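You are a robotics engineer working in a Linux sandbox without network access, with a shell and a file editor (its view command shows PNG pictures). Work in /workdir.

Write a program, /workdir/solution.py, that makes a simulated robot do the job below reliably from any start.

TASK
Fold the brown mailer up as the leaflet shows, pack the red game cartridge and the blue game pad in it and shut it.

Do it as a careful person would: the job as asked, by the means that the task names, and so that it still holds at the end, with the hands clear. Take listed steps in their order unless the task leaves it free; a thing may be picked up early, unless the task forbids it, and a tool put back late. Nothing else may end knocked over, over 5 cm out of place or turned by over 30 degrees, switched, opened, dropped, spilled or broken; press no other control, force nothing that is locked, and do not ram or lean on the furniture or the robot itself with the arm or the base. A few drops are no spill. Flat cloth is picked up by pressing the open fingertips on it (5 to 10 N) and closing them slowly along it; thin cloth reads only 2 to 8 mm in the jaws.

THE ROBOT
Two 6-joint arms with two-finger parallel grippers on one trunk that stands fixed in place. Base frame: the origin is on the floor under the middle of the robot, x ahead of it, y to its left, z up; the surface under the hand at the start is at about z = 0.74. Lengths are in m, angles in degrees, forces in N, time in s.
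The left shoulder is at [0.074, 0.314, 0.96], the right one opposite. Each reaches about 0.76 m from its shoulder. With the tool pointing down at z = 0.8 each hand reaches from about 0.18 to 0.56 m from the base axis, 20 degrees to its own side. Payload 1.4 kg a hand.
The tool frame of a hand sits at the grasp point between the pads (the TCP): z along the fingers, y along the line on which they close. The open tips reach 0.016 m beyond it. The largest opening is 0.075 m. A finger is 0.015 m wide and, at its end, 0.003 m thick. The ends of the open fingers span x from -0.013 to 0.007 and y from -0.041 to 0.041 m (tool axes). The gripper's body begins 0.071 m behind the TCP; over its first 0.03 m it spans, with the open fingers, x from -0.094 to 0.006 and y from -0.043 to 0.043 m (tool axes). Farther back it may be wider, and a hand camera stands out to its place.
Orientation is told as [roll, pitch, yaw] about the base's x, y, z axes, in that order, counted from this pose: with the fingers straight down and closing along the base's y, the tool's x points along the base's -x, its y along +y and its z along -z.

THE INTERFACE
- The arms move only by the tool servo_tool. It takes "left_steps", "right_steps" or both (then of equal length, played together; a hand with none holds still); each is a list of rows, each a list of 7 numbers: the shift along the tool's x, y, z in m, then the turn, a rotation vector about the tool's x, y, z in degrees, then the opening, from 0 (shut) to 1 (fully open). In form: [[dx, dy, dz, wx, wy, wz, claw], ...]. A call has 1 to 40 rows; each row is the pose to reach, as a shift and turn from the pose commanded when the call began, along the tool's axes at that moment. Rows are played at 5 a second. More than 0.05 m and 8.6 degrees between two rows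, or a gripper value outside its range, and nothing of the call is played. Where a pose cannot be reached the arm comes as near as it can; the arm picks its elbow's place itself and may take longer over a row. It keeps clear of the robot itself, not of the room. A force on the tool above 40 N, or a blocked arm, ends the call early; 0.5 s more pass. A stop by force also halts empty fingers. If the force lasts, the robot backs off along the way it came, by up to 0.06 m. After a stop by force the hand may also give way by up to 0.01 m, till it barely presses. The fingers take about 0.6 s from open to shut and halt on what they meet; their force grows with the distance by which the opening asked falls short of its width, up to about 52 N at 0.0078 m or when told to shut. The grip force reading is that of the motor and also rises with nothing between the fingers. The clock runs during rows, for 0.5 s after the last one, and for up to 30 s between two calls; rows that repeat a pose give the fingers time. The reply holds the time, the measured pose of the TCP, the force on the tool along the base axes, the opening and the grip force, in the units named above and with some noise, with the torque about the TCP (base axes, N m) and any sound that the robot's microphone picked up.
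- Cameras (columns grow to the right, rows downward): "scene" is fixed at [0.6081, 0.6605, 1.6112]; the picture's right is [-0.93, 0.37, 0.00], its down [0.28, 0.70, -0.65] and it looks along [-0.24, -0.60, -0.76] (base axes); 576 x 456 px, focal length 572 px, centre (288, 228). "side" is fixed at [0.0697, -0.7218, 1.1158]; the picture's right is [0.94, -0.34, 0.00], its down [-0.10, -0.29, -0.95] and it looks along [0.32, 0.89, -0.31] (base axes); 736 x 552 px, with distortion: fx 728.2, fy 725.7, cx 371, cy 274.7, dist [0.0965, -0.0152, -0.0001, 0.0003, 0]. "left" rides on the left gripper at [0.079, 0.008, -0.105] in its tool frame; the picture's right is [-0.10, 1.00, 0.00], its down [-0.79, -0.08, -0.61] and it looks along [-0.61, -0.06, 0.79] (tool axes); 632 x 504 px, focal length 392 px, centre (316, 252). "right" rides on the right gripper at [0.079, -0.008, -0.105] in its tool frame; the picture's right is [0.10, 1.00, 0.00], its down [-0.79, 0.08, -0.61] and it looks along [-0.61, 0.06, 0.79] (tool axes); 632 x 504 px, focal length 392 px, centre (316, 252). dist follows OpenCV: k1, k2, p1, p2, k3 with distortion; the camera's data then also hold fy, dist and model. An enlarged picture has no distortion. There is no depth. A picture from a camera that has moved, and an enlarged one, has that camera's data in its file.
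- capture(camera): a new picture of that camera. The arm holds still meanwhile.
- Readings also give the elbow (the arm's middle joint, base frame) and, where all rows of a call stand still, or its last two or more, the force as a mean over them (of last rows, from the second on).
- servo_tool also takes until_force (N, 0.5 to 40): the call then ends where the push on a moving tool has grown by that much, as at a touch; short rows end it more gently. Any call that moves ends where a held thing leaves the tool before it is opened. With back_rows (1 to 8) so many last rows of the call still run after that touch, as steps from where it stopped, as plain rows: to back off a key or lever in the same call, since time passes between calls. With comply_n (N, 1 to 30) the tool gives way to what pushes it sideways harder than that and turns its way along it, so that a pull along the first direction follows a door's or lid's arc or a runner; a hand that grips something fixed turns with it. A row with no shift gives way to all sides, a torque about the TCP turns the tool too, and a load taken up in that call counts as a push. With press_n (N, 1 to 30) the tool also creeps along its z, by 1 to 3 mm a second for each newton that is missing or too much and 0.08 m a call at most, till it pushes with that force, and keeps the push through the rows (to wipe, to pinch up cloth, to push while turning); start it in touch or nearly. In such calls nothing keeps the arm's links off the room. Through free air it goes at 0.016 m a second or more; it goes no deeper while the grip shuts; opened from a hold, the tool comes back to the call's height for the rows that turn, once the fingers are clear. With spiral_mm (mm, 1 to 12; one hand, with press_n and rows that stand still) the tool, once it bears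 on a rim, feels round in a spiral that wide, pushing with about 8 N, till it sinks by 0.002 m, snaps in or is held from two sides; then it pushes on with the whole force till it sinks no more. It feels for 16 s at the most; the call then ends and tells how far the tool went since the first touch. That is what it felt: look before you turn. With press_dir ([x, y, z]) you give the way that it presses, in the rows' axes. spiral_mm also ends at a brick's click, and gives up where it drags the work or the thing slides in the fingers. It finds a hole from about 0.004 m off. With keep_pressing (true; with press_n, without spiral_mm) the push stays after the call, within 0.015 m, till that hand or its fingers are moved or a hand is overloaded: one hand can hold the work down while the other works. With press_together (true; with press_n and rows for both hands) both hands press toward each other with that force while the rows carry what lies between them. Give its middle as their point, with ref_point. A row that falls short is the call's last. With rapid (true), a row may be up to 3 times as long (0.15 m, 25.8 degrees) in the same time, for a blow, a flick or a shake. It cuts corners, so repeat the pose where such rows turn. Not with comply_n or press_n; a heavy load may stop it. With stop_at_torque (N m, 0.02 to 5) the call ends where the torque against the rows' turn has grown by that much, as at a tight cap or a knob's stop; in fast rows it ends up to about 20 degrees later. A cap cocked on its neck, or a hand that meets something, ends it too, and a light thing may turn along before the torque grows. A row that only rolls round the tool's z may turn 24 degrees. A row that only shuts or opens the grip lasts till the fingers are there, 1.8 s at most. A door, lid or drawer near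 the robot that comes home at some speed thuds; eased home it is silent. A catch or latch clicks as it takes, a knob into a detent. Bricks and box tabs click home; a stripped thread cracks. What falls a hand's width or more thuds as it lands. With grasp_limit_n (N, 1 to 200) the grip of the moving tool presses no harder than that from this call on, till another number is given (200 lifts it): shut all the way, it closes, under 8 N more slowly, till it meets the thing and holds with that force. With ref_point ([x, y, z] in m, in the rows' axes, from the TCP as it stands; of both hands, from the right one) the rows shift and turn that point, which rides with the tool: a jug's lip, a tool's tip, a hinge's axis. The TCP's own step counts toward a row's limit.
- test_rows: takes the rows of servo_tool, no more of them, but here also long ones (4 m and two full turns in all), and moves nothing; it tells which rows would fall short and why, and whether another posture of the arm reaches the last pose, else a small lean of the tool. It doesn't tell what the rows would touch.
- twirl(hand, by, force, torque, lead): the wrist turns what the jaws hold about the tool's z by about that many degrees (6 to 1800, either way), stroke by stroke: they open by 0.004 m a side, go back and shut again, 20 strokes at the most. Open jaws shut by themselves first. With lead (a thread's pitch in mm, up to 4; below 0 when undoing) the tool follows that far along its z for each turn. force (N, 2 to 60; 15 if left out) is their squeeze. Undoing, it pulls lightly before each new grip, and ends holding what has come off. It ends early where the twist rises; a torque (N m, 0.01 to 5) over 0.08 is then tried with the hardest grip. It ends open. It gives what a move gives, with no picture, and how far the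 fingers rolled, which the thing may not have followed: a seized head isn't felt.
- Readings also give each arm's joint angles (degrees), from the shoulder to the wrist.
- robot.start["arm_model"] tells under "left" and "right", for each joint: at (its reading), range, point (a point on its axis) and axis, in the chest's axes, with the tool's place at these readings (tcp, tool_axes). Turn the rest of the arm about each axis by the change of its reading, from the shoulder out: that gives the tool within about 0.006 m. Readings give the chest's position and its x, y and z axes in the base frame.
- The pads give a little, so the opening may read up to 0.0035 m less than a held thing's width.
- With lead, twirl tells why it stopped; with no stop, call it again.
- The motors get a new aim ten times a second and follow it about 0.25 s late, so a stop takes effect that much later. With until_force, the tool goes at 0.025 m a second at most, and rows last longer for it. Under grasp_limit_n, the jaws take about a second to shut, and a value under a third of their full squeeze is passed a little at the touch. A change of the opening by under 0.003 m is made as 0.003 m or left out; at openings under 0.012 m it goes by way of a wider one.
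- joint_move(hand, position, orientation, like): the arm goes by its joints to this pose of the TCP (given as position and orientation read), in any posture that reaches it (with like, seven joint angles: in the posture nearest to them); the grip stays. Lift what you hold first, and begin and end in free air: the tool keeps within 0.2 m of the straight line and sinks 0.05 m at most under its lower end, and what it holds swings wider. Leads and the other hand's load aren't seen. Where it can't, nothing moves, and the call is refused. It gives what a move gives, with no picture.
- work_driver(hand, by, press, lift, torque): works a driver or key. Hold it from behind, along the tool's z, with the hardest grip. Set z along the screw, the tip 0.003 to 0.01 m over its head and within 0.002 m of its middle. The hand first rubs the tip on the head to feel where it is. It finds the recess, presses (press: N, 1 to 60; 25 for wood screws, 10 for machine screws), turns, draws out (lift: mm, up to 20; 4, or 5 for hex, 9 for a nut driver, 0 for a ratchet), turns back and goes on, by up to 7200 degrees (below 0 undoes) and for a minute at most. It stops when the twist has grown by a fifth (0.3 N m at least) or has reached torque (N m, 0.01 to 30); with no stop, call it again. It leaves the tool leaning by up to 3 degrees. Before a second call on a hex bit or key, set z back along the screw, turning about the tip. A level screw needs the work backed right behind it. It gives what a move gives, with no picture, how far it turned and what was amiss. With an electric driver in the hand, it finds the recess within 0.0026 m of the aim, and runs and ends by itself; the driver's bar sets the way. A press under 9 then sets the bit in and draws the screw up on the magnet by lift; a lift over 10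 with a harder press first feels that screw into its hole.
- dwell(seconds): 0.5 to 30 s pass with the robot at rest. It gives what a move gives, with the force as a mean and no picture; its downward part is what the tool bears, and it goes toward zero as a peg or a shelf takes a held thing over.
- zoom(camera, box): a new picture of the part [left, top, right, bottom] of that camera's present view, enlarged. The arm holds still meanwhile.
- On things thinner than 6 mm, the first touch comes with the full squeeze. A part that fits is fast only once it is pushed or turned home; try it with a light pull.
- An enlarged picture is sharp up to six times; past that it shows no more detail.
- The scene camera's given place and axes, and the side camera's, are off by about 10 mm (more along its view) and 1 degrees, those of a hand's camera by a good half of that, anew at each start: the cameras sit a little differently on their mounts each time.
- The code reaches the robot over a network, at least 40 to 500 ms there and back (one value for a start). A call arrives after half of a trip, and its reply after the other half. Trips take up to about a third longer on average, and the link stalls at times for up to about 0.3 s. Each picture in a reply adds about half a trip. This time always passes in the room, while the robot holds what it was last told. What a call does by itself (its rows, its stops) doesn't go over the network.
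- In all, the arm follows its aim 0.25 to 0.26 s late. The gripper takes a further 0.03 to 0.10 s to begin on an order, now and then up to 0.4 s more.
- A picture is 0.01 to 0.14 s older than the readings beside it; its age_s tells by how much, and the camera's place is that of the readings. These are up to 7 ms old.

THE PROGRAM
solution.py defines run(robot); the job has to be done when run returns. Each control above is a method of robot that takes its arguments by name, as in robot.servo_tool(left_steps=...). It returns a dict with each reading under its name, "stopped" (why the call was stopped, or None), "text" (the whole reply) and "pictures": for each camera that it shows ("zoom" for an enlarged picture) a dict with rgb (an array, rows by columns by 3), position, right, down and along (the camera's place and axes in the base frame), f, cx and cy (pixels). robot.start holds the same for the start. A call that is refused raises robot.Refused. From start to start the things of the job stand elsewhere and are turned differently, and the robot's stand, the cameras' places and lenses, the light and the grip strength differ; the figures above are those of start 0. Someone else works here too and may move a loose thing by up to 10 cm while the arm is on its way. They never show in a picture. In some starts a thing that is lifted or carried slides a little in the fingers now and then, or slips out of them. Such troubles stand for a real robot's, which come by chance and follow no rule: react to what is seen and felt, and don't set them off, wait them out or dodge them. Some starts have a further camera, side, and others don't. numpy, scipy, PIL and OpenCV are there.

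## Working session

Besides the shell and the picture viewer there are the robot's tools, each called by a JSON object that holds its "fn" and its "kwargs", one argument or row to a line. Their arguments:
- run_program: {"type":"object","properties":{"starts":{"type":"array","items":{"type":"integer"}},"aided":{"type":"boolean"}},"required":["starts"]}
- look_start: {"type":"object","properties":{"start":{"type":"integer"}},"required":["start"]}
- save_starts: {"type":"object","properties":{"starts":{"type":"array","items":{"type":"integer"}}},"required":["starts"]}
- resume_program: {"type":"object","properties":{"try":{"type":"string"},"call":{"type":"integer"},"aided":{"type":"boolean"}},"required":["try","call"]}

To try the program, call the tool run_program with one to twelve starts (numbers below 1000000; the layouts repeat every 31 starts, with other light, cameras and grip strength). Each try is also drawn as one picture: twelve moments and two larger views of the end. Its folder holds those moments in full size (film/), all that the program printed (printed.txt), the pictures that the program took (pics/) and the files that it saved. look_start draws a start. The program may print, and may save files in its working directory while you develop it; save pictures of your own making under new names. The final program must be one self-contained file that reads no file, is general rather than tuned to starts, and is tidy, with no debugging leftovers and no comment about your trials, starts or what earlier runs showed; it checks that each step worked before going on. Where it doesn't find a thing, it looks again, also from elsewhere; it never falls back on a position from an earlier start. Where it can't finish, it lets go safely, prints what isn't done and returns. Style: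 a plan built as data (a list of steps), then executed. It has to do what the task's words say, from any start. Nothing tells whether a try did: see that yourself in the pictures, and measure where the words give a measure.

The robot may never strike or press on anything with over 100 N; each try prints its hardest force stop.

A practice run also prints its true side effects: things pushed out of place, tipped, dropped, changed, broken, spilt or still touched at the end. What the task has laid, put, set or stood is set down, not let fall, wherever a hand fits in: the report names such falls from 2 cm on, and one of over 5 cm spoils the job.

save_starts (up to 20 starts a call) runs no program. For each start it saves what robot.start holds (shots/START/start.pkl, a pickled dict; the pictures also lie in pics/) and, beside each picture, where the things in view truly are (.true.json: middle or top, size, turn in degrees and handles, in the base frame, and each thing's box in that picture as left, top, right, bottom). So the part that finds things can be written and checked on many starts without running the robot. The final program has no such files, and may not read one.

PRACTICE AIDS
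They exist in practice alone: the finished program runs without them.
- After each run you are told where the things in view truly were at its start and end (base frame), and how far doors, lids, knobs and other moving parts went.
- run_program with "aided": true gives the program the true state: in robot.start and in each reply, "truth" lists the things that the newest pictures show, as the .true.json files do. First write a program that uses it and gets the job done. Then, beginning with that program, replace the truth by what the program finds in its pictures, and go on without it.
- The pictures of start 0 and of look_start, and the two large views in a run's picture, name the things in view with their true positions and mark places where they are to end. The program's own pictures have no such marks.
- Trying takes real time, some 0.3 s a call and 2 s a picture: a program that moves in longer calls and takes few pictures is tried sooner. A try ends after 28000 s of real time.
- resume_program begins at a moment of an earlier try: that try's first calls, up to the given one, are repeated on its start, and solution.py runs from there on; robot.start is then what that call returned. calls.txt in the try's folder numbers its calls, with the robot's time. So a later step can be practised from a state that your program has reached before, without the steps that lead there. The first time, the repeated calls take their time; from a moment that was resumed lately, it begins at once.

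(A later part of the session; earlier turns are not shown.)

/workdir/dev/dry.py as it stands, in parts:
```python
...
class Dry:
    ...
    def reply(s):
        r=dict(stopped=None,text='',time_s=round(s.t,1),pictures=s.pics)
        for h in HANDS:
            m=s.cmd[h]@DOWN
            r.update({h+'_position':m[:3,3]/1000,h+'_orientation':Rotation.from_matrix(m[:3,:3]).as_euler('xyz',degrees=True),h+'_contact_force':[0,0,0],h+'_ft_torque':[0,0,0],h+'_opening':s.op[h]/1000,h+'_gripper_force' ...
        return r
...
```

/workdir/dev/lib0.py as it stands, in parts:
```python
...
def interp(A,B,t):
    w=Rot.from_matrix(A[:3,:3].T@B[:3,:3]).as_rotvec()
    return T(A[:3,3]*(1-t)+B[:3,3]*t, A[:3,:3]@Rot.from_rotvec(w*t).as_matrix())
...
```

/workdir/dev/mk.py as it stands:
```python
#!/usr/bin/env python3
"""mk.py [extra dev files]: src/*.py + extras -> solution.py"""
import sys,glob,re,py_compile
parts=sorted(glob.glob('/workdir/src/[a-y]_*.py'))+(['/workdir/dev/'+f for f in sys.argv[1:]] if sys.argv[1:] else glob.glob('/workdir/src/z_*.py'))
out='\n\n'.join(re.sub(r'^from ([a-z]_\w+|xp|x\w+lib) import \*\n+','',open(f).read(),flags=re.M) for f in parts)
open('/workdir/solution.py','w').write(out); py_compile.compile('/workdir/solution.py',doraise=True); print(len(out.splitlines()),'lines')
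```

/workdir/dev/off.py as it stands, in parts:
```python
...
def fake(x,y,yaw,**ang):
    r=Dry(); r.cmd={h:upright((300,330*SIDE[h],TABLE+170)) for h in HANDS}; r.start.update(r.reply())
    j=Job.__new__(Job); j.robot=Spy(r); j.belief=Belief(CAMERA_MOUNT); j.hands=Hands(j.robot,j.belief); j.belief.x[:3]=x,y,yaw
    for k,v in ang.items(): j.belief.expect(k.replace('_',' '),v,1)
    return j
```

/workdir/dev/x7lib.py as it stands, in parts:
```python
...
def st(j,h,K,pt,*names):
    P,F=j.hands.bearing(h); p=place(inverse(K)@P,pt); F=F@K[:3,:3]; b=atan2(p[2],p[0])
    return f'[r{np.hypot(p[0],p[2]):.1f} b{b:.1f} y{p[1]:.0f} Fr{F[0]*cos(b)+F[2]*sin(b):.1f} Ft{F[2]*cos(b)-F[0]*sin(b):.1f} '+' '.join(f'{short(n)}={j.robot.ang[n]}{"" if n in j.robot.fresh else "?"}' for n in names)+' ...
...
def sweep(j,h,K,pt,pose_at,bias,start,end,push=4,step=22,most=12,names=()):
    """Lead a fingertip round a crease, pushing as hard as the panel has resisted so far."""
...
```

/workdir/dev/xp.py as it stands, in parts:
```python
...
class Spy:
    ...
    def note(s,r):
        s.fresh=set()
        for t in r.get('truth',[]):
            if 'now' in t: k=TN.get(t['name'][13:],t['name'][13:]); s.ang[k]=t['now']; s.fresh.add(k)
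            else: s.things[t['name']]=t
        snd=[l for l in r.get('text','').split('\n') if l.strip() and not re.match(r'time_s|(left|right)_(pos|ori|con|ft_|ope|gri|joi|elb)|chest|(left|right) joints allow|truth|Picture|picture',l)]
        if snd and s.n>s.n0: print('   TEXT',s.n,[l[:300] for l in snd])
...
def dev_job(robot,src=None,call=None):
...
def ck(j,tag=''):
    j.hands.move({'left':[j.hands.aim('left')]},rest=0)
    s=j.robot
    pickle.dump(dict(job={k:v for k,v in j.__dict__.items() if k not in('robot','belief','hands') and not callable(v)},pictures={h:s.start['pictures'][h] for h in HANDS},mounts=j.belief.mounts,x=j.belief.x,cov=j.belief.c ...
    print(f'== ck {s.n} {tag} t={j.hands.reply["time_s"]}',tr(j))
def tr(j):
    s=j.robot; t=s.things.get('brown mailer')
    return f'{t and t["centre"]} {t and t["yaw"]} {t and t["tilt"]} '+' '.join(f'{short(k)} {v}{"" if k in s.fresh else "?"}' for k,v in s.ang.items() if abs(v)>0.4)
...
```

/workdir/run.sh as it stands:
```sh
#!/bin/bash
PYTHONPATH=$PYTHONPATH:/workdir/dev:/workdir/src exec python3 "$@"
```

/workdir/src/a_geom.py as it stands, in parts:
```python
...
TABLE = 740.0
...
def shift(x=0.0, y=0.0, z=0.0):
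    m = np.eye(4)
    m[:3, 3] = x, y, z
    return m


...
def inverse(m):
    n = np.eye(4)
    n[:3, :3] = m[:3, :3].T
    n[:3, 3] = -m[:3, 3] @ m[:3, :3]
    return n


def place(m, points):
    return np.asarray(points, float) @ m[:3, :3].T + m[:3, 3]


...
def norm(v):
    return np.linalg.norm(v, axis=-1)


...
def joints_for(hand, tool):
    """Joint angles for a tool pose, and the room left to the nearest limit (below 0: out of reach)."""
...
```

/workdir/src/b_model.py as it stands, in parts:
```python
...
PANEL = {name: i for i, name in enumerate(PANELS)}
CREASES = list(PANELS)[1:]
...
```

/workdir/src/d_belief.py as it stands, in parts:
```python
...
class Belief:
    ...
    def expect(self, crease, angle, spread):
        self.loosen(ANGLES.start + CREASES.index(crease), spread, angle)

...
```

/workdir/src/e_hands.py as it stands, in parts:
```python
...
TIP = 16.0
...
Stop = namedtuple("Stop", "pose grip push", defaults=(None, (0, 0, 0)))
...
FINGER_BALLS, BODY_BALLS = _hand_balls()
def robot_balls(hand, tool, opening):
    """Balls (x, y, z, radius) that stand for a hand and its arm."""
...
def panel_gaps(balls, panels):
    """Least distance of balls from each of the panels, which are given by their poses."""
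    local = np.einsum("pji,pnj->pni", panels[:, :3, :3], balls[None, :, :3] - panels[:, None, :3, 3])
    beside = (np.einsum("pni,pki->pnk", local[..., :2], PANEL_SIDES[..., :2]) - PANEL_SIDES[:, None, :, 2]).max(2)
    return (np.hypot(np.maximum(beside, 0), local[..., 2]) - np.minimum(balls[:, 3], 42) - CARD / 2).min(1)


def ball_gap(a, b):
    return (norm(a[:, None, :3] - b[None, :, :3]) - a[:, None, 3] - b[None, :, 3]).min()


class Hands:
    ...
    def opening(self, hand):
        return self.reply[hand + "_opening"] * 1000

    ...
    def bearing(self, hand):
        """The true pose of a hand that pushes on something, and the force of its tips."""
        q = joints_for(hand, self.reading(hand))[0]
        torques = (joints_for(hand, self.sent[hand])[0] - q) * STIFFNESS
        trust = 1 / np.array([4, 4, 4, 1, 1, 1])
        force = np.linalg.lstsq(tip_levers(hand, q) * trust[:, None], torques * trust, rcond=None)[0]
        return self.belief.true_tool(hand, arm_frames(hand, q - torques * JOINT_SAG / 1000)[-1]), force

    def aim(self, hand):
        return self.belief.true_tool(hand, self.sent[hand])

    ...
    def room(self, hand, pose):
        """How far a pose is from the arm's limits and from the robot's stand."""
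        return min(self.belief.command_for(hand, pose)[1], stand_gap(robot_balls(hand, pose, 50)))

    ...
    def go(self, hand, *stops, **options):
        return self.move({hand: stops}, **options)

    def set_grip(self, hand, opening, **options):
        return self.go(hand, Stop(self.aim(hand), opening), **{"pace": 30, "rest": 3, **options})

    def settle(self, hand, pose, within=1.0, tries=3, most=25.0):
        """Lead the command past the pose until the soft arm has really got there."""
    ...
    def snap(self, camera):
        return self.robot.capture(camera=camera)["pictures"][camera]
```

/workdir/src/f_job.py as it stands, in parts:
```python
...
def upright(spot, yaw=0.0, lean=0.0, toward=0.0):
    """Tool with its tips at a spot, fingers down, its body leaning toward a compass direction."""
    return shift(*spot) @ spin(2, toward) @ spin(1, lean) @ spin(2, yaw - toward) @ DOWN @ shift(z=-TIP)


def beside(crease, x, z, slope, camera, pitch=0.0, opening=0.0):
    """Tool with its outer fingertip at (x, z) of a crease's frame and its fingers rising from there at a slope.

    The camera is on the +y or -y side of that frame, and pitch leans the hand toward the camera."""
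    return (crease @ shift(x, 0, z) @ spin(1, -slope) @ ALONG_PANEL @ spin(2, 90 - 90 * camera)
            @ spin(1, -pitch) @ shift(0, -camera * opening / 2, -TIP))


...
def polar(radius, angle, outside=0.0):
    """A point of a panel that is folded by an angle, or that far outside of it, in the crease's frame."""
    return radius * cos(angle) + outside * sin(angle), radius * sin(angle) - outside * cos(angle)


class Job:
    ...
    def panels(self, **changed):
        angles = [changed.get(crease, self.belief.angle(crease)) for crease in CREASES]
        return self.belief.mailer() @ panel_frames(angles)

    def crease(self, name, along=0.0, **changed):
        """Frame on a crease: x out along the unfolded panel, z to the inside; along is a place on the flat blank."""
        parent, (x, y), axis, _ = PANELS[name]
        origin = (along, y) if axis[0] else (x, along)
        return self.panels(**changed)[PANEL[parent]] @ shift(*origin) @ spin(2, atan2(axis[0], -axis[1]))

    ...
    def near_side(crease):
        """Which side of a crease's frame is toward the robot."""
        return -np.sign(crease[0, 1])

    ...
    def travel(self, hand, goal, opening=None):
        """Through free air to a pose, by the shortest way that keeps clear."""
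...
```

{"fn": "resume_program", "kwargs": {
  "try": "034_start3",
  "call": 172,
  "aided": true
}}

```text
start 3: the program ran to its end; ended at 472 s after 25 calls; force stops 0; side effects: post box front is still touched; picture: runs/036_start3/film.png
truly, at the start (base frame, m): brown mailer middle [0.354, 0.161, 0.741], turned 25.0 degrees; red game cartridge middle [0.491, 0.365, 0.748], turned 108.0 degrees; brown mailer inside top [0.352, 0.164, 0.743], turned 25.0 degrees; blue game pad middle [0.388, -0.234, 0.748], turned -28.0 degrees; brown mailer left front ear middle [0.294, 0.049, 0.741], turned to -0.0 degrees (shut 90.0, open 0.0); brown mailer left inner wall middle [0.194, 0.086, 0.741], turned to -0.0 degrees (shut 90.0, open 0.0); brown mailer left wall top middle [0.223, 0.1, 0.741], turned to -0.0 degrees (shut 90.0, open 0.0); brown mailer left outer wall middle [0.252, 0.113, 0.741], turned to -0.0 degrees (shut 90.0, open 0.0); brown mailer front wall middle [0.387, 0.09, 0.741], turned to 0.0 degrees (shut 90.0, open 0.0); brown mailer back wall middle [0.321, 0.231, 0.741], turned to -0.0 degrees (shut 90.0, open 0.0); brown mailer lid middle [0.289, 0.301, 0.741], turned to -0.0 degrees (shut 90.0, open 0.0); brown mailer left lid wing middle [0.205, 0.262, 0.741], turned to 0.0 degrees (shut 90.0, open 0.0); brown mailer left back ear middle [0.23, 0.187, 0.741], turned to 0.0 degrees (shut 90.0, open 0.0); brown mailer right lid wing middle [0.374, 0.34, 0.741], turned to 0.0 degrees (shut 90.0, open 0.0); brown mailer right back ear middle [0.414, 0.273, 0.741], turned to 0.0 degrees (shut 90.0, open 0.0); brown mailer tuck flap middle [0.259, 0.367, 0.741], turned to -0.0 degrees (shut 90.0, open 0.0)
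truly, at the end (base frame, m): brown mailer middle [0.388, 0.026, 0.741], turned -91.0 degrees; red game cartridge middle [0.491, 0.365, 0.748], turned 108.0 degrees; brown mailer inside top [0.392, 0.026, 0.743], turned -91.0 degrees; blue game pad middle [0.387, -0.201, 0.748], turned -29.0 degrees; brown mailer right inner wall middle [0.388, -0.066, 0.798], turned to 67.0 degrees (shut 90.0, open 0.0); brown mailer front wall middle [0.339, 0.026, 0.77], turned to 89.3 degrees (shut 90.0, open 0.0); brown mailer left front ear middle [0.34, 0.127, 0.769], turned to 0.1 degrees (shut 90.0, open 0.0); brown mailer right front ear middle [0.36, -0.056, 0.769], turned to 85.3 degrees (shut 90.0, open 0.0); brown mailer right wall top middle [0.387, -0.095, 0.789], turned to 52.3 degrees (shut 90.0, open 0.0); brown mailer right outer wall middle [0.387, -0.077, 0.764], turned to 49.6 degrees (shut 90.0, open 0.0); brown mailer left outer wall middle [0.39, 0.138, 0.742], turned to 0.8 degrees (shut 90.0, open 0.0); brown mailer right back ear middle [0.444, -0.058, 0.775], turned to 80.5 degrees (shut 90.0, open 0.0); brown mailer left wall top middle [0.39, 0.17, 0.742], turned to 1.2 degrees (shut 90.0, open 0.0); brown mailer left back ear middle [0.46, 0.126, 0.759], turned to 0.4 degrees (shut 90.0, open 0.0); brown mailer back wall middle [0.46, 0.025, 0.76], turned to 39.8 degrees (shut 90.0, open 0.0); brown mailer left inner wall middle [0.39, 0.202, 0.744], turned to 0.2 degrees (shut 90.0, open 0.0)
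truly, parts that move: brown mailer left front ear turns from 90 (shut) to 0 (open) degrees: -0 at the start, -0 to 0.1 on the way, 0.1 at the end; brown mailer left inner wall turns from 90 (shut) to 0 (open) degrees: -0 at the start, -0 to 0.2 on the way, 0.2 at the end; brown mailer left wall top turns from 90 (shut) to 0 (open) degrees: -0 at the start, -0 to 1.3 on the way, 1.2 at the end; brown mailer left outer wall turns from 90 (shut) to 0 (open) degrees: -0 at the start, -0 to 0.9 on the way, 0.8 at the end; brown mailer front wall turns from 90 (shut) to 0 (open) degrees: 0 at the start, 0 to 89.4 on the way, 89.3 at the end; brown mailer back wall turns from 90 (shut) to 0 (open) degrees: -0 at the start, -0 to 39.8 on the way, 39.8 at the end; brown mailer lid turns from 90 (shut) to 0 (open) degrees: -0 at the start, -0 to -0 on the way, -0 at the end; brown mailer left lid wing turns from 90 (shut) to 0 (open) degrees: 0 at the start, 0 to 0 on the way, 0 at the end
.0 0 Lwaltop 1.3 Loutwal 0.8 fro 89.3 bac 39.6 Rbacear 89.6 fla 31.6? Routwal 90.1 Rwaltop 67.0 Rinnwal 113.1 Rfroear 89.5
down12 op 8.3 in [-10.7  -2.   16.1] F [  0.2   0.6 -13.4] g 53.7 -90.0 0 Lwaltop 1.3 Loutwal 0.8 fro 89.3 bac 39.6 Rbacear 89.6 fla 31.6? Routwal 90.1 Rwaltop 66.9 Rinnwal 113.1 Rfroear 89.5
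   TEXT 183 ['left_mean force: [-0.09, 0.88, 8.37]', 'right_mean force: [0.59, 0.46, -0.06]']
open op 26.5 in [-17.7  -3.2  14.2] F [ 0.2  0.5 -0.6] g 0.6 -91.0 0 Lwaltop 1.3 Loutwal 0.8 fro 89.1 bac 39.7 Rbacear 88.7 fla 31.6? Routwal 89.2 Rwaltop 68.2 Rinnwal 101.4 Rfroear 89.3
== ck 184  t=449.3 [0.389, 0.026, 0.741] -91.0 0 Lwaltop 1.3 Loutwal 0.8 fro 89.2 bac 39.7 Rbacear 88.7 fla 31.6? Routwal 89.1 Rwaltop 68.5 Rinnwal 101.2 Rfroear 89.3
up op 26.3 in [-13.   -9.9  76.2] F [0.  0.9 2. ] g 0.1 -91.0 0 Lwaltop 1.3 Loutwal 0.8 fro 89.2 bac 39.7 Rbacear 80.5 fla 31.6? Routwal 51.3 Rwaltop 52.0 Rinnwal 66.1 Rfroear 85.4
up op 26.3 in [-18.9 -10.2  70.9] F [-0.4  1.3 -0.1] g 0.0 -91.0 0 Lwaltop 1.3 Loutwal 0.8 fro 89.2 bac 39.7 Rbacear 80.5 fla 31.6? Routwal 51.2 Rwaltop 52.0 Rinnwal 66.1 Rfroear 85.4
   TEXT 187 ['left_mean force: [0.21, 0.58, 7.82]', 'right_mean force: [0.08, -0.19, 0.02]']
over op 0.0 in [-3.  -1.1 64.8] F [-0.2  0.7  2.4] g 38.2 -91.0 0 Lwaltop 1.3 Loutwal 0.8 fro 89.2 bac 39.7 Rbacear 80.5 fla 31.6? Routwal 50.9 Rwaltop 51.9 Rinnwal 66.1 Rfroear 85.4
press2 op 0.0 in [-1.1 -7.1 60.5] F [-0.4  1.2 -3.3] g 38.4 -91.0 0 Lwaltop 1.2 Loutwal 0.8 fro 89.2 bac 39.7 Rbacear 80.5 fla 31.6? Routwal 49.9 Rwaltop 53.1 Rinnwal 67.6 Rfroear 85.3
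press5 op 0.0 in [-1.6 -6.4 60.8] F [-0.4  1.1 -6.3] g 38.2 -91.0 0 Lwaltop 1.2 Loutwal 0.8 fro 89.2 bac 39.7 Rbacear 80.5 fla 31.6? Routwal 49.9 Rwaltop 53.1 Rinnwal 67.6 Rfroear 85.3
press10 op 0.0 in [-2.1 -6.  61.5] F [ -0.2   1.  -11.6] g 38.2 -91.0 0 Lwaltop 1.2 Loutwal 0.8 fro 89.3 bac 39.8 Rbacear 80.5 fla 31.6? Routwal 49.8 Rwaltop 53.1 Rinnwal 67.6 Rfroear 85.3
press15 op 0.0 in [-2.9 -5.7 62.1] F [ -0.1   0.8 -16.8] g 38.1 -91.0 0 Lwaltop 1.2 Loutwal 0.8 fro 89.3 bac 39.8 Rbacear 80.5 fla 31.6? Routwal 49.7 Rwaltop 53.2 Rinnwal 67.6 Rfroear 85.3
off op 0.0 in [ 0.8 -9.3 72.9] F [-0.3  0.8  1.7] g 38.3 -91.0 0 Lwaltop 1.2 Loutwal 0.8 fro 89.3 bac 39.8 Rbacear 80.5 fla 31.6? Routwal 49.6 Rwaltop 52.3 Rinnwal 67.0 Rfroear 85.3
== ck 197  t=471.3 [0.388, 0.026, 0.741] -91.0 0 Lwaltop 1.2 Loutwal 0.8 fro 89.3 bac 39.8 Rbacear 80.5 fla 31.6? Routwal 49.6 Rwaltop 52.3 Rinnwal 67.0 Rfroear 85.3
```

```bash
cd /workdir; head -c 3500 runs/036_start3/printed.txt
```

```text
   TEXT 173 ['left_mean force: [-0.24, 0.67, 7.7]', 'right_mean force: [0.29, 0.87, 1.52]']
settled op 26.0 in [-23.5  -2.6  13. ] F [0.5 1.6 1.4] g 0.6 -91.0 0 Lwaltop 1.3 Loutwal 0.9 fro 89.3 bac 39.4 Rbacear 88.6 fla 31.6? Routwal 88.9 Rwaltop 92.6 Rinnwal 69.1 Rfroear 89.3
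   TEXT 178 ['left_mean force: [-0.13, 1.21, 8.71]', 'right_mean force: [-0.2, -1.18, 0.92]']
shut op 8.3 in [-8.2 -3.1 13.7] F [-0.3  1.8  0.3] g 54.3 -90.0 0 Lwaltop 1.3 Loutwal 0.9 fro 89.3 bac 39.6 Rbacear 90.0 fla 31.6? Routwal 90.4 Rwaltop 68.3 Rinnwal 111.8 Rfroear 89.8
['stopped', 'text', 'time_s', 'left_position', 'left_orientation', 'left_contact_force', 'left_mean force', 'left_ft_torque', 'left_opening', 'left_gripper_force', 'left_joint angles', 'left_elbow', 'right_position', 'right_orientation', 'right_contact_force', 'right_mean force', 'right_ft_torque', 'right_opening', 'right_gripper_force', 'right_joint angles', 'right_elbow', "right joints allow a turn about the tool's z of", 'chest position', 'chest axes', 'truth', 'pictures']
down4 op 8.3 in [-9.2 -1.7 15. ] F [ 0.1  0.5 -4.9] g 54.3 -90.0 0 Lwaltop 1.3 Loutwal 0.9 fro 89.3 bac 39.6 Rbacear 89.6 fla 31.6? Routwal 90.1 Rwaltop 67.0 Rinnwal 113.0 Rfroear 89.5
down8 op 8.3 in [-10.2  -2.1  15.3] F [ 0.2  0.5 -8.9] g 54.1 -90.0 0 Lwaltop 1.3 Loutwal 0.8 fro 89.3 bac 39.6 Rbacear 89.6 fla 31.6? Routwal 90.1 Rwaltop 67.0 Rinnwal 113.1 Rfroear 89.5
down12 op 8.3 in [-10.7  -2.   16.1] F [  0.2   0.6 -13.4] g 53.7 -90.0 0 Lwaltop 1.3 Loutwal 0.8 fro 89.3 bac 39.6 Rbacear 89.6 fla 31.6? Routwal 90.1 Rwaltop 66.9 Rinnwal 113.1 Rfroear 89.5
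   TEXT 183 ['left_mean force: [-0.09, 0.88, 8.37]', 'right_mean force: [0.59, 0.46, -0.06]']
open op 26.5 in [-17.7  -3.2  14.2] F [ 0.2  0.5 -0.6] g 0.6 -91.0 0 Lwaltop 1.3 Loutwal 0.8 fro 89.1 bac 39.7 Rbacear 88.7 fla 31.6? Routwal 89.2 Rwaltop 68.2 Rinnwal 101.4 Rfroear 89.3
== ck 184  t=449.3 [0.389, 0.026, 0.741] -91.0 0 Lwaltop 1.3 Loutwal 0.8 fro 89.2 bac 39.7 Rbacear 88.7 fla 31.6? Routwal 89.1 Rwaltop 68.5 Rinnwal 101.2 Rfroear 89.3
up op 26.3 in [-13.   -9.9  76.2] F [0.  0.9 2. ] g 0.1 -91.0 0 Lwaltop 1.3 Loutwal 0.8 fro 89.2 bac 39.7 Rbacear 80.5 fla 31.6? Routwal 51.3 Rwaltop 52.0 Rinnwal 66.1 Rfroear 85.4
up op 26.3 in [-18.9 -10.2  70.9] F [-0.4  1.3 -0.1] g 0.0 -91.0 0 Lwaltop 1.3 Loutwal 0.8 fro 89.2 bac 39.7 Rbacear 80.5 fla 31.6? Routwal 51.2 Rwaltop 52.0 Rinnwal 66.1 Rfroear 85.4
   TEXT 187 ['left_mean force: [0.21, 0.58, 7.82]', 'right_mean force: [0.08, -0.19, 0.02]']
over op 0.0 in [-3.  -1.1 64.8] F [-0.2  0.7  2.4] g 38.2 -91.0 0 Lwaltop 1.3 Loutwal 0.8 fro 89.2 bac 39.7 Rbacear 80.5 fla 31.6? Routwal 50.9 Rwaltop 51.9 Rinnwal 66.1 Rfroear 85.4
press2 op 0.0 in [-1.1 -7.1 60.5] F [-0.4  1.2 -3.3] g 38.4 -91.0 0 Lwaltop 1.2 Loutwal 0.8 fro 89.2 bac 39.7 Rbacear 80.5 fla 31.6? Routwal 49.9 Rwaltop 53.1 Rinnwal 67.6 Rfroear 85.3
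press5 op 0.0 in [-1.6 -6.4 60.8] F [-0.4  1.1 -6.3] g 38.2 -91.0 0 Lwaltop 1.2 Loutwal 0.8 fro 89.2 bac 39.7 Rbacear 80.5 fla 31.6? Routwal 49.9 Rwaltop 53.1 Rinnwal 67.6 Rfroear 85.3
press10 op 0.0 in [-2.1 -6.  61.5] F [ -0.2   1.  -11.6] g 38.2 -91.0 0 Lwaltop 1.2 Loutwal 0.8 fro 89.3 bac 39.8 Rbacear 80.5 fla 31.6? Routwal 49.8 Rwaltop 53.1 Rinnwal 67.6 Rfroear 85.3
press15 op 0.0 in [-2.9 -5.7 62.1] F [ -0.1   0.8 -16.8] g 38.1 -91.0 0 Lwaltop 1.2 Loutwal 0.8 fro 89.3 bac 39.8 Rbacear 80.5 fla 31.6? Routwal 49.7 Rwaltop 53.2 Rinnwal 67.6 Rfroear 85.3
off op 0.0 in [ 0.8 -9.3 72.9] F [-0.3  0.8  1.7] g 38.3 -91.
```

```bash
cd /workdir; sed -i "s/(left|right)_(pos|ori/(left|right)_(mean|pos|ori/" dev/xp.py; cat dev/off.py; cat > /tmp/t.py <<'EOF'
from off import *
j=fake(389,25,-91,front=89,flap=31)
for a in (40,65,90):
  j.belief.expect('back',a,1)
  for cam in (-1,1):
    for p in (30,40,50,60):
        G=beside(j.crease('back',-68),*polar(42,a),a,cam,p*cam)
        b=robot_balls('left',G,10); P=j.panels()
        print(a,cam,p,'room',round(j.hands.room('left',G)),'table',round((b[:,2]-b[:,3]).min()-TABLE),'gap',round(panel_gaps(b[2*len(FINGER_BALLS):],P).min()),CREASES[panel_gaps(b[2*len(FINGER_BALLS):],P).argmin()-1],joints_for('left',G)[0].round())
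EOF
./run.sh /tmp/t.py
```

```text
import sys; sys.path[:0]=['/workdir/src','/workdir/dev']
from dry import *
def fake(x,y,yaw,**ang):
    r=Dry(); r.cmd={h:upright((300,330*SIDE[h],TABLE+170)) for h in HANDS}; r.start.update(r.reply())
    j=Job.__new__(Job); j.robot=Spy(r); j.belief=Belief(CAMERA_MOUNT); j.hands=Hands(j.robot,j.belief); j.belief.x[:3]=x,y,yaw
    for k,v in ang.items(): j.belief.expect(k.replace('_',' '),v,1)
    return j
40 -1 30 room -44 table 14 gap -14 left wing [ -9.  95. -76. 117. -36. -96.]
40 -1 40 room -27 table 0 gap -4 left wing [ -7.  97. -76. 115. -44. -95.]
40 -1 50 room -25 table -14 gap 6 left wing [ -5. 100. -76. 113. -53. -94.]
40 -1 60 room -9 table -27 gap 2 left inner wall [ -4.  89. -49.  97. -62. -94.]
40 1 30 room -86 table 21 gap -14 left wing [-16.  92. -76. 117. -41.  77.]
40 1 40 room -70 table 21 gap -14 left wing [-13.  93. -76. 115. -49.  78.]
40 1 50 room -52 table 20 gap -14 left wing [-11.  94. -76. 113. -57.  79.]
40 1 60 room -32 table 5 gap -12 left wing [ -8.  95. -76. 111. -65.  79.]
65 -1 30 room 16 table 34 gap -14 left wing [ -10.   64.  -27.   72.  -33. -100.]
65 -1 40 room 20 table 17 gap -4 left wing [ -7.  64. -20.  66. -42. -98.]
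65 -1 50 room 22 table 0 gap 6 left wing [ -5.  65. -15.  60. -52. -96.]
65 -1 60 room 23 table -16 gap 1 left inner wall [ -4.  66. -11.  54. -61. -95.]
65 1 30 room 6 table 34 gap -14 left wing [-18.  70. -48.  82. -36.  71.]
65 1 40 room 14 table 34 gap -14 left wing [-15.  65. -36.  74. -45.  72.]
65 1 50 room 22 table 33 gap -14 left wing [-12.  62. -27.  66. -53.  73.]
65 1 60 room 25 table 14 gap -12 left wing [ -9.  61. -19.  59. -63.  74.]
90 -1 30 room 16 table 41 gap -14 left wing [ -12.   41.   14.   29.  -29. -102.]
90 -1 40 room 18 table 28 gap -4 left wing [  -8.   44.   16.   24.  -40. -100.]
90 -1 50 room 20 table 9 gap 6 left wing [ -6.  48.  16.  20. -50. -98.]
90 -1 60 room 22 table -9 gap -2 left inner wall [ -4.  53.  15.  16. -60. -96.]
90 1 30 room 52 table 41 gap -14 left wing [-22.  38.   8.  33. -28.  66.]
90 1 40 room 50 table 40 gap -14 left wing [-18.  37.  13.  26. -38.  68.]
90 1 50 room 40 table 39 gap -14 left wing [-14.  38.  16.  21. -48.  70.]
90 1 60 room 29 table 18 gap -12 left wing [-11.  40.  19.  15. -59.  71.]
```

```bash
cd /workdir; cat > dev/x8.py <<'EOF'
from x8lib import *
def run(robot):
    j=dev_job(robot,'034_start3',172); H=j.hands; h='right'; side='right'
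    K=j.crease(side+' outer wall',-20); c=j.near_side(K)
    def S(tag):
        P,F=H.bearing(h); op=H.opening(h); a=j.robot.ang
        print(tag,'op',round(op,1),'in',place(inverse(K)@P,(0,-c*op/2,TIP)),'F',F@K[:3,:3],'g',H.reply['right_gripper_force'],[a[n] for n in ('right outer wall','right wall top','right inner wall','back','front')])
    T=lambda z,op,x=1.4,push=(0,0,0): Stop(beside(K,x-op,z,90,c,22,-op),op,push)
    H.set_grip(h,26); H.go(h,T(16,26)); H.settle(h,T(16,26).pose); S('settled')
    for op in (20,16.5,13,9.9):
        H.go(h,T(14,op),pace=2); S(f'op{op}')
    H.set_grip(h,26); S('open'); ck(j)
    H.go(h,shift(z=70)@H.aim(h)); S('up')
    H.go(h,T(75,26)); S('up'); ck(j)
    H.set_grip(h,0); Q=lambda z,f=0:Stop(beside(K,-4.5,z,90,c,22),0,(0,0,-f))
    H.go(h,Q(66)); H.settle(h,Q(66).pose); S('over')
    for f in (2,5,10,15):
        H.go(h,Q(61,f)); S(f'press{f}')
    H.go(h,Q(61),Q(80)); S('off'); ck(j)
EOF
dev/mk.py xp.py x7lib.py x8lib.py x8.py
```

```text
1097 lines
```

{"fn": "resume_program", "kwargs": {
  "try": "034_start3",
  "call": 172,
  "aided": true
}}

```text
start 3: the program ran to its end; ended at 470 s after 25 calls; force stops 0; side effects: post box front is still touched; picture: runs/037_start3/film.png
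truly, at the start (base frame, m): brown mailer middle [0.354, 0.161, 0.741], turned 25.0 degrees; red game cartridge middle [0.491, 0.365, 0.748], turned 108.0 degrees; brown mailer inside top [0.352, 0.164, 0.743], turned 25.0 degrees; blue game pad middle [0.388, -0.234, 0.748], turned -28.0 degrees; brown mailer left front ear middle [0.294, 0.049, 0.741], turned to -0.0 degrees (shut 90.0, open 0.0); brown mailer left inner wall middle [0.194, 0.086, 0.741], turned to -0.0 degrees (shut 90.0, open 0.0); brown mailer left wall top middle [0.223, 0.1, 0.741], turned to -0.0 degrees (shut 90.0, open 0.0); brown mailer left outer wall middle [0.252, 0.113, 0.741], turned to -0.0 degrees (shut 90.0, open 0.0); brown mailer front wall middle [0.387, 0.09, 0.741], turned to 0.0 degrees (shut 90.0, open 0.0); brown mailer back wall middle [0.321, 0.231, 0.741], turned to -0.0 degrees (shut 90.0, open 0.0); brown mailer lid middle [0.289, 0.301, 0.741], turned to -0.0 degrees (shut 90.0, open 0.0); brown mailer left lid wing middle [0.205, 0.262, 0.741], turned to 0.0 degrees (shut 90.0, open 0.0); brown mailer left back ear middle [0.23, 0.187, 0.741], turned to 0.0 degrees (shut 90.0, open 0.0); brown mailer right lid wing middle [0.374, 0.34, 0.741], turned to 0.0 degrees (shut 90.0, open 0.0); brown mailer right back ear middle [0.414, 0.273, 0.741], turned to 0.0 degrees (shut 90.0, open 0.0); brown mailer tuck flap middle [0.259, 0.367, 0.741], turned to -0.0 degrees (shut 90.0, open 0.0)
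truly, at the end (base frame, m): brown mailer middle [0.388, 0.025, 0.741], turned -91.0 degrees; red game cartridge middle [0.491, 0.365, 0.748], turned 108.0 degrees; brown mailer inside top [0.392, 0.025, 0.743], turned -91.0 degrees; blue game pad middle [0.387, -0.201, 0.748], turned -29.0 degrees; brown mailer right wall top middle [0.387, -0.055, 0.8], turned to 85.9 degrees (shut 90.0, open 0.0); brown mailer front wall middle [0.338, 0.026, 0.77], turned to 89.4 degrees (shut 90.0, open 0.0); brown mailer left front ear middle [0.34, 0.127, 0.769], turned to 0.1 degrees (shut 90.0, open 0.0); brown mailer right front ear middle [0.359, -0.055, 0.769], turned to 89.4 degrees (shut 90.0, open 0.0); brown mailer right inner wall middle [0.387, -0.051, 0.772], turned to 93.3 degrees (shut 90.0, open 0.0); brown mailer right outer wall middle [0.386, -0.058, 0.771], turned to 89.5 degrees (shut 90.0, open 0.0); brown mailer left outer wall middle [0.389, 0.138, 0.742], turned to 0.8 degrees (shut 90.0, open 0.0); brown mailer right back ear middle [0.443, -0.056, 0.775], turned to 89.0 degrees (shut 90.0, open 0.0); brown mailer left wall top middle [0.39, 0.17, 0.742], turned to 1.2 degrees (shut 90.0, open 0.0); brown mailer left back ear middle [0.459, 0.125, 0.759], turned to 0.4 degrees (shut 90.0, open 0.0); brown mailer back wall middle [0.459, 0.024, 0.76], turned to 39.6 degrees (shut 90.0, open 0.0); brown mailer left inner wall middle [0.39, 0.201, 0.744], turned to 0.2 degrees (shut 90.0, open 0.0)
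truly, parts that move: brown mailer left front ear turns from 90 (shut) to 0 (open) degrees: -0 at the start, -0 to 0.1 on the way, 0.1 at the end; brown mailer left inner wall turns from 90 (shut) to 0 (open) degrees: -0 at the start, -0 to 0.2 on the way, 0.2 at the end; brown mailer left wall top turns from 90 (shut) to 0 (open) degrees: -0 at the start, -0 to 1.3 on the way, 1.2 at the end; brown mailer left outer wall turns from 90 (shut) to 0 (open) degrees: -0 at the start, -0 to 0.9 on the way, 0.8 at the end; brown mailer front wall turns from 90 (shut) to 0 (open) degrees: 0 at the start, 0 to 89.4 on the way, 89.4 at the end; brown mailer back wall turns from 90 (shut) to 0 (open) degrees: -0 at the start, -0 to 39.6 on the way, 39.6 at the end; brown mailer lid turns from 90 (shut) to 0 (open) degrees: -0 at the start, -0 to -0 on the way, -0 at the end; brown mailer left lid wing turns from 90 (shut) to 0 (open) degrees: 0 at the start, 0 to 0 on the way, 0 at the end
settled op 26.0 in [-23.5  -2.6  13. ] F [0.5 1.6 1.4] g 0.6 [88.9, 92.6, 69.1, 39.4, 89.3]
op20 op 20.3 in [-16.   -5.1  12.1] F [-0.2  0.5 -0.1] g 0.0 [89.6, 70.4, 106.5, 39.5, 89.3]
op16.5 op 16.4 in [-13.8  -4.6  12.3] F [-0.1  0.6 -0.1] g 0.5 [89.6, 70.3, 106.5, 39.5, 89.3]
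op13 op 13.5 in [-12.3  -4.1  11.9] F [0.1 0.3 0.5] g 0.2 [89.6, 70.4, 106.2, 39.5, 89.3]
op9.9 op 8.8 in [-9.  -4.6 12. ] F [0.2 0.4 0.5] g 16.8 [90.0, 69.4, 110.7, 39.5, 89.4]
open op 26.3 in [-15.1  -4.6  11.4] F [-0.1  0.3  0.5] g 0.0 [89.7, 74.7, 104.3, 39.6, 89.3]
== ck 183  t=446.5 [0.388, 0.025, 0.741] -91.0 0 Lwaltop 1.3 Loutwal 0.8 fro 89.3 bac 39.6 Rbacear 89.2 fla 31.6? Routwal 89.7 Rwaltop 75.2 Rinnwal 103.9 Rfroear 89.4
up op 26.3 in [-11.4  -9.6  75.8] F [-0.4  0.8  2. ] g 0.1 [89.7, 75.9, 103.2, 39.6, 89.3]
up op 26.3 in [-18.8  -8.9  70.5] F [-0.5  1.1  0.2] g 0.2 [89.7, 76.1, 103.0, 39.6, 89.3]
== ck 186  t=451.6 [0.388, 0.025, 0.741] -91.0 0 Lwaltop 1.3 Loutwal 0.8 fro 89.3 bac 39.6 Rbacear 89.2 fla 31.6? Routwal 89.7 Rwaltop 76.2 Rinnwal 102.9 Rfroear 89.4
over op 0.0 in [-4.1 -0.3 64.8] F [0.  1.  1.8] g 38.7 [89.6, 78.3, 100.9, 39.6, 89.4]
press2 op 0.0 in [-2.4 -5.1 62.3] F [-0.4  1.2 -3.9] g 39.0 [89.6, 79.4, 99.7, 39.6, 89.4]
   TEXT 193 ['heard: click']
press5 op 0.0 in [-2.9 -4.6 62.3] F [-0.3  1.  -6.7] g 38.7 [89.6, 80.6, 98.6, 39.6, 89.4]
press10 op 0.0 in [-3.6 -3.9 63.2] F [ -0.3   0.9 -12. ] g 39.0 [89.6, 80.6, 98.6, 39.6, 89.4]
press15 op 0.0 in [-4.1 -3.8 63.3] F [ -0.1   0.7 -17.1] g 38.6 [89.6, 85.9, 93.3, 39.6, 89.4]
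off op 0.0 in [  1.5 -10.   71.9] F [-0.5  0.8  2. ] g 38.6 [89.5, 85.9, 93.3, 39.6, 89.4]
== ck 197  t=469.4 [0.388, 0.025, 0.741] -91.0 0 Lwaltop 1.2 Loutwal 0.8 fro 89.4 bac 39.6 Rbacear 89.0 fla 31.6? Routwal 89.5 Rwaltop 85.9 Rinnwal 93.3 Rfroear 89.4
```

```bash
cd /workdir; head -c 1200 runs/037_start3/printed.txt
```

```text
settled op 26.0 in [-23.5  -2.6  13. ] F [0.5 1.6 1.4] g 0.6 [88.9, 92.6, 69.1, 39.4, 89.3]
op20 op 20.3 in [-16.   -5.1  12.1] F [-0.2  0.5 -0.1] g 0.0 [89.6, 70.4, 106.5, 39.5, 89.3]
op16.5 op 16.4 in [-13.8  -4.6  12.3] F [-0.1  0.6 -0.1] g 0.5 [89.6, 70.3, 106.5, 39.5, 89.3]
op13 op 13.5 in [-12.3  -4.1  11.9] F [0.1 0.3 0.5] g 0.2 [89.6, 70.4, 106.2, 39.5, 89.3]
op9.9 op 8.8 in [-9.  -4.6 12. ] F [0.2 0.4 0.5] g 16.8 [90.0, 69.4, 110.7, 39.5, 89.4]
open op 26.3 in [-15.1  -4.6  11.4] F [-0.1  0.3  0.5] g 0.0 [89.7, 74.7, 104.3, 39.6, 89.3]
== ck 183  t=446.5 [0.388, 0.025, 0.741] -91.0 0 Lwaltop 1.3 Loutwal 0.8 fro 89.3 bac 39.6 Rbacear 89.2 fla 31.6? Routwal 89.7 Rwaltop 75.2 Rinnwal 103.9 Rfroear 89.4
up op 26.3 in [-11.4  -9.6  75.8] F [-0.4  0.8  2. ] g 0.1 [89.7, 75.9, 103.2, 39.6, 89.3]
up op 26.3 in [-18.8  -8.9  70.5] F [-0.5  1.1  0.2] g 0.2 [89.7, 76.1, 103.0, 39.6, 89.3]
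== ck 186  t=451.6 [0.388, 0.025, 0.741] -91.0 0 Lwaltop 1.3 Loutwal 0.8 fro 89.3 bac 39.6 Rbacear 89.2 fla 31.6? Routwal 89.7 Rwaltop 76.2 Rinnwal 102.9 Rfroear 89.4
over op 0.0 in [-4.1 -0.3 64.8] F [0.  1.  1.8] g 38.7 [89.6, 78.3, 100.9, 39.6, 89.4]
press2 op 0.0 in [-2.4 -5.1 62.3] F [-0.4  1.2
```

```bash
cd /workdir
cat > dev/opt.py <<'EOF'
from off import *
def clear(j,hand,pose,op,P,skip=0,other=None):
    b=robot_balls(hand,pose,op); tips=place(pose,[(0,s*op/2,TIP) for s in (-1,1)])
    d=norm(b[:,None,:3]-tips[None if skip==0 else slice(None)][...,:]).min(-1) if skip==0 else norm(b[:,:3]-tips[(skip+1)//2])
    d=d.reshape(-1)
    bb=b.copy(); bb[:,3]-=np.clip(12-0.25*d,0,12)
    g=panel_gaps(bb,P)
    return min(g.min(),(bb[:,2]-bb[:,3]).min()-TABLE,99 if other is None else ball_gap(b,other)),j.hands.room(hand,pose),(['base']+CREASES)[g.argmin()]
def best_turns(j,hand,cases,op,finger,n=3000,other=None,top=6):
    """cases: [(tip, panels)], one orientation for all"""
    out=[]
    for yaw in range(-180,180,20):
      for lean in (0,15,30,45,58):
        for toward in (range(0,360,30) if lean else [0]):
            s=[]
            for tip,P in cases:
                pose=upright(tip,yaw,lean,toward)@shift(y=-finger*op/2)
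                if j.hands.room(hand,pose)<2: break
                s.append(clear(j,hand,pose,op,P,finger,other))
            else: out.append((round(min(min(g,r) for g,r,_ in s),1),yaw,lean,toward,[(round(g),round(r),w) for g,r,w in s]))
    out.sort(key=lambda v:-v[0])
    for o in out[:top]: print(o)
EOF
cat > /tmp/t.py <<'EOF'
from opt import *
j=fake(389,25,-91,front=89,flap=31,right_outer_wall=90,right_wall_top=88,right_inner_wall=92,right_back_ear=90,right_front_ear=90)
for hand,X in (('right',100),('left',-100)):
  for X,s in ((X,88),(X*.9,76)):
    cases=[]
    for a in (40,65,92):
        P=j.panels(back=a); cases.append((place(P[PANEL['lid']],(X,49+s,-3)),P))
    for op,f in ((0,0),(75,1),(75,-1)):
        print(hand,X,s,op,f); best_turns(j,hand,cases,op,f,top=2)
EOF
./run.sh /tmp/t.py
```

```text
right 100 88 0 0
(np.float64(7.2), 80, 58, 210, [(8, 45, 'right wing'), (8, 39, 'right wing'), (7, 32, 'right wing')])
(np.float64(7.0), 100, 45, 210, [(8, 49, 'right wing'), (8, 49, 'right wing'), (7, 41, 'right wing')])
right 100 88 75 1
(np.float64(8.1), 80, 58, 210, [(8, 50, 'right wing'), (8, 44, 'right wing'), (8, 36, 'right wing')])
(np.float64(7.9), 100, 58, 210, [(8, 48, 'right wing'), (8, 43, 'right wing'), (8, 35, 'right wing')])
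right 100 88 75 -1
(np.float64(8.3), -80, 58, 180, [(10, 21, 'right wing'), (8, 19, 'lid'), (8, 16, 'right wing')])
(np.float64(7.8), -80, 45, 180, [(8, 17, 'lid'), (9, 15, 'right wing'), (8, 13, 'right wing')])
right 90.0 76 0 0
(np.float64(7.2), 80, 58, 210, [(8, 43, 'right wing'), (8, 40, 'right wing'), (7, 33, 'right wing')])
(np.float64(7.0), 100, 45, 210, [(8, 51, 'right wing'), (8, 49, 'right wing'), (7, 42, 'right wing')])
right 90.0 76 75 1
(np.float64(7.8), 60, 58, 210, [(8, 49, 'right wing'), (8, 44, 'right wing'), (8, 37, 'right wing')])
(np.float64(6.9), 80, 58, 210, [(8, 49, 'right wing'), (8, 44, 'right wing'), (7, 37, 'flap')])
right 90.0 76 75 -1
(np.float64(7.0), -80, 58, 240, [(9, 11, 'right wing'), (9, 10, 'right wing'), (7, 9, 'right wing')])
(np.float64(6.2), -80, 58, 210, [(8, 14, 'right wing'), (7, 13, 'right wing'), (6, 12, 'right wing')])
left -100 88 0 0
(np.float64(8.4), -100, 58, 180, [(9, 40, 'left wing'), (9, 42, 'left wing'), (8, 36, 'left wing')])
(np.float64(7.8), -120, 58, 180, [(8, 20, 'left wing'), (9, 22, 'left wing'), (8, 26, 'left wing')])
left -100 88 75 1
(np.float64(8.4), 80, 58, 180, [(10, 25, 'left wing'), (9, 24, 'lid'), (8, 21, 'left wing')])
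(np.float64(8.2), 80, 45, 180, [(9, 22, 'lid'), (9, 21, 'left wing'), (8, 19, 'left wing')])
left -100 88 75 -1
(np.float64(8.0), -100, 58, 150, [(8, 44, 'left wing'), (8, 38, 'left wing'), (8, 30, 'left wing')])
(np.float64(8.0), -80, 58, 150, [(8, 46, 'left wing'), (8, 40, 'left wing'), (8, 31, 'left wing')])
left -90.0 76 0 0
(np.float64(8.4), -100, 58, 180, [(9, 41, 'left wing'), (9, 43, 'left wing'), (8, 38, 'left wing')])
(np.float64(7.3), -80, 58, 150, [(8, 40, 'left wing'), (8, 34, 'left wing'), (7, 27, 'left wing')])
left -90.0 76 75 1
(np.float64(7.4), 80, 58, 120, [(9, 17, 'left wing'), (9, 17, 'left wing'), (7, 17, 'left wing')])
(np.float64(6.6), 80, 45, 120, [(8, 23, 'left wing'), (8, 22, 'left wing'), (7, 22, 'left wing')])
left -90.0 76 75 -1
(np.float64(7.6), -60, 58, 150, [(8, 45, 'left wing'), (8, 40, 'left wing'), (8, 32, 'left wing')])
(np.float64(7.0), -80, 58, 120, [(7, 47, 'left wing'), (8, 48, 'left wing'), (8, 45, 'left wing')])
```

```bash
cd /workdir; cat > dev/x8.py <<'EOF'
from x8lib import *
def run(robot):
    j=dev_job(robot,'037_start3',197); H=j.hands; h='right'
    for c,a in (('right outer wall',89.5),('right wall top',86),('right inner wall',93.5),('right back ear',89),('right front ear',89),('back',39.6)): j.belief.expect(c,a,1)
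    K=j.crease('back',104); pt=(0,0,TIP); names=['back','lid','right wing','right wall top','right inner wall','right outer wall']
    def over(b,out=0):
        x,z=polar(112,b,out); return beside(K,x,z,np.interp(b,(30,100),(62,95)),1,-55,0)@shift(y=-0)
    print([ (b,round(H.room(h,over(b)))) for b in (25,40,60,80,100)])
    pre=shift(0,-45,20)@over(24)
    j.travel(h,pre,0); H.go(h,over(24)); H.snap('scene'); print(st(j,h,K,pt,*names))
    sweep(j,h,K,pt,over,lambda b:0,24,100,push=1,step=15,most=5,names=names); H.snap('scene'); H.snap('left')
    H.go(h,*[over(b) for b in np.linspace(100,30,6)],pre); print(tr(j)); ck(j)
EOF
./run.sh dev/dry.py x8 037_start3 197 | head -5; dev/mk.py xp.py x7lib.py x8lib.py x8.py
```

```text
[(25, -5), (40, 14), (60, 17), (80, 16), (100, 14)]
1090 linesTraceback (most recent call last):
  File "/workdir/dev/dry.py", line 32, in <module>
    m.run(Dry(ck=f'/workdir/runs/{sys.argv[2]}/ck{sys.argv[3]}.pkl' if sys.argv[2:] else None))
    ~~~~~^^^^^^^^^^^^^^^^^^^^^^^^^^^^^^^^^^^^^^^^^^^^^^^^^^^^^^^^^^^^^^^^^^^^^^^^^^^^^^^^^^^^^^
  File "/workdir/dev/x8.py", line 10, in run
    j.travel(h,pre,0); H.go(h,over(24)); H.snap('scene'); print(st(j,h,K,pt,*names))
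    ~~~~~~~~^^^^^^^^^
  File "/workdir/src/f_job.py", line 91, in travel
    if not self.hands.go(hand, *path, pace=35):
           ~~~~~~~~~~~~~^^^^^^^^^^^^^^^^^^^^^^
  File "/workdir/src/e_hands.py", line 170, in go
    return self.move({hand: stops}, **options)
           ~~~~~~~~~^^^^^^^^^^^^^^^^^^^^^^^^^^
  File "/workdir/src/e_hands.py", line 141, in move
    rows = {hand: self._rows(hand, stops, pace) for hand, stops in paths.items()}
                  ~~~~~~~~~~^^^^^^^^^^^^^^^^^^^
  File "/workdir/src/e_hands.py", line 132, in _rows
    raise Trouble(f"the {hand} hand cannot reach {np.round(pose[:3, 3])}")
e_hands.Trouble: the right hand cannot reach [ 504. -126.  853.]
```

```bash
cd /workdir; sed -i 's/(62,95)/(76,98)/; s/pre=shift(0,-45,20)@over(24)/pre=shift(0,-35,10)@over(28)/; s/over(24)/over(28)/; s/lambda b:0,24,100/lambda b:0,28,100/' dev/x8.py; ./run.sh dev/dry.py x8 037_start3 197 | head -3; dev/mk.py xp.py x7lib.py x8lib.py x8.py
```

```text
[(25, 18), (40, 17), (60, 17), (80, 16), (100, 14)]
[r112.0 b28.0 y-0 Fr-0.0 Ft0.0 bac=39.6? lid=0.4? Rwin=0.2? Rwaltop=85.9? Rinnwal=93.3? Routwal=89.5?]
    43 [r113.5 b45.0 y2 Fr-0.0 Ft0.0 bac=39.6? lid=0.4? Rwin=0.2? Rwaltop=85.9? Rinnwal=93.3? Routwal=89.5?]
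1090 lines
```

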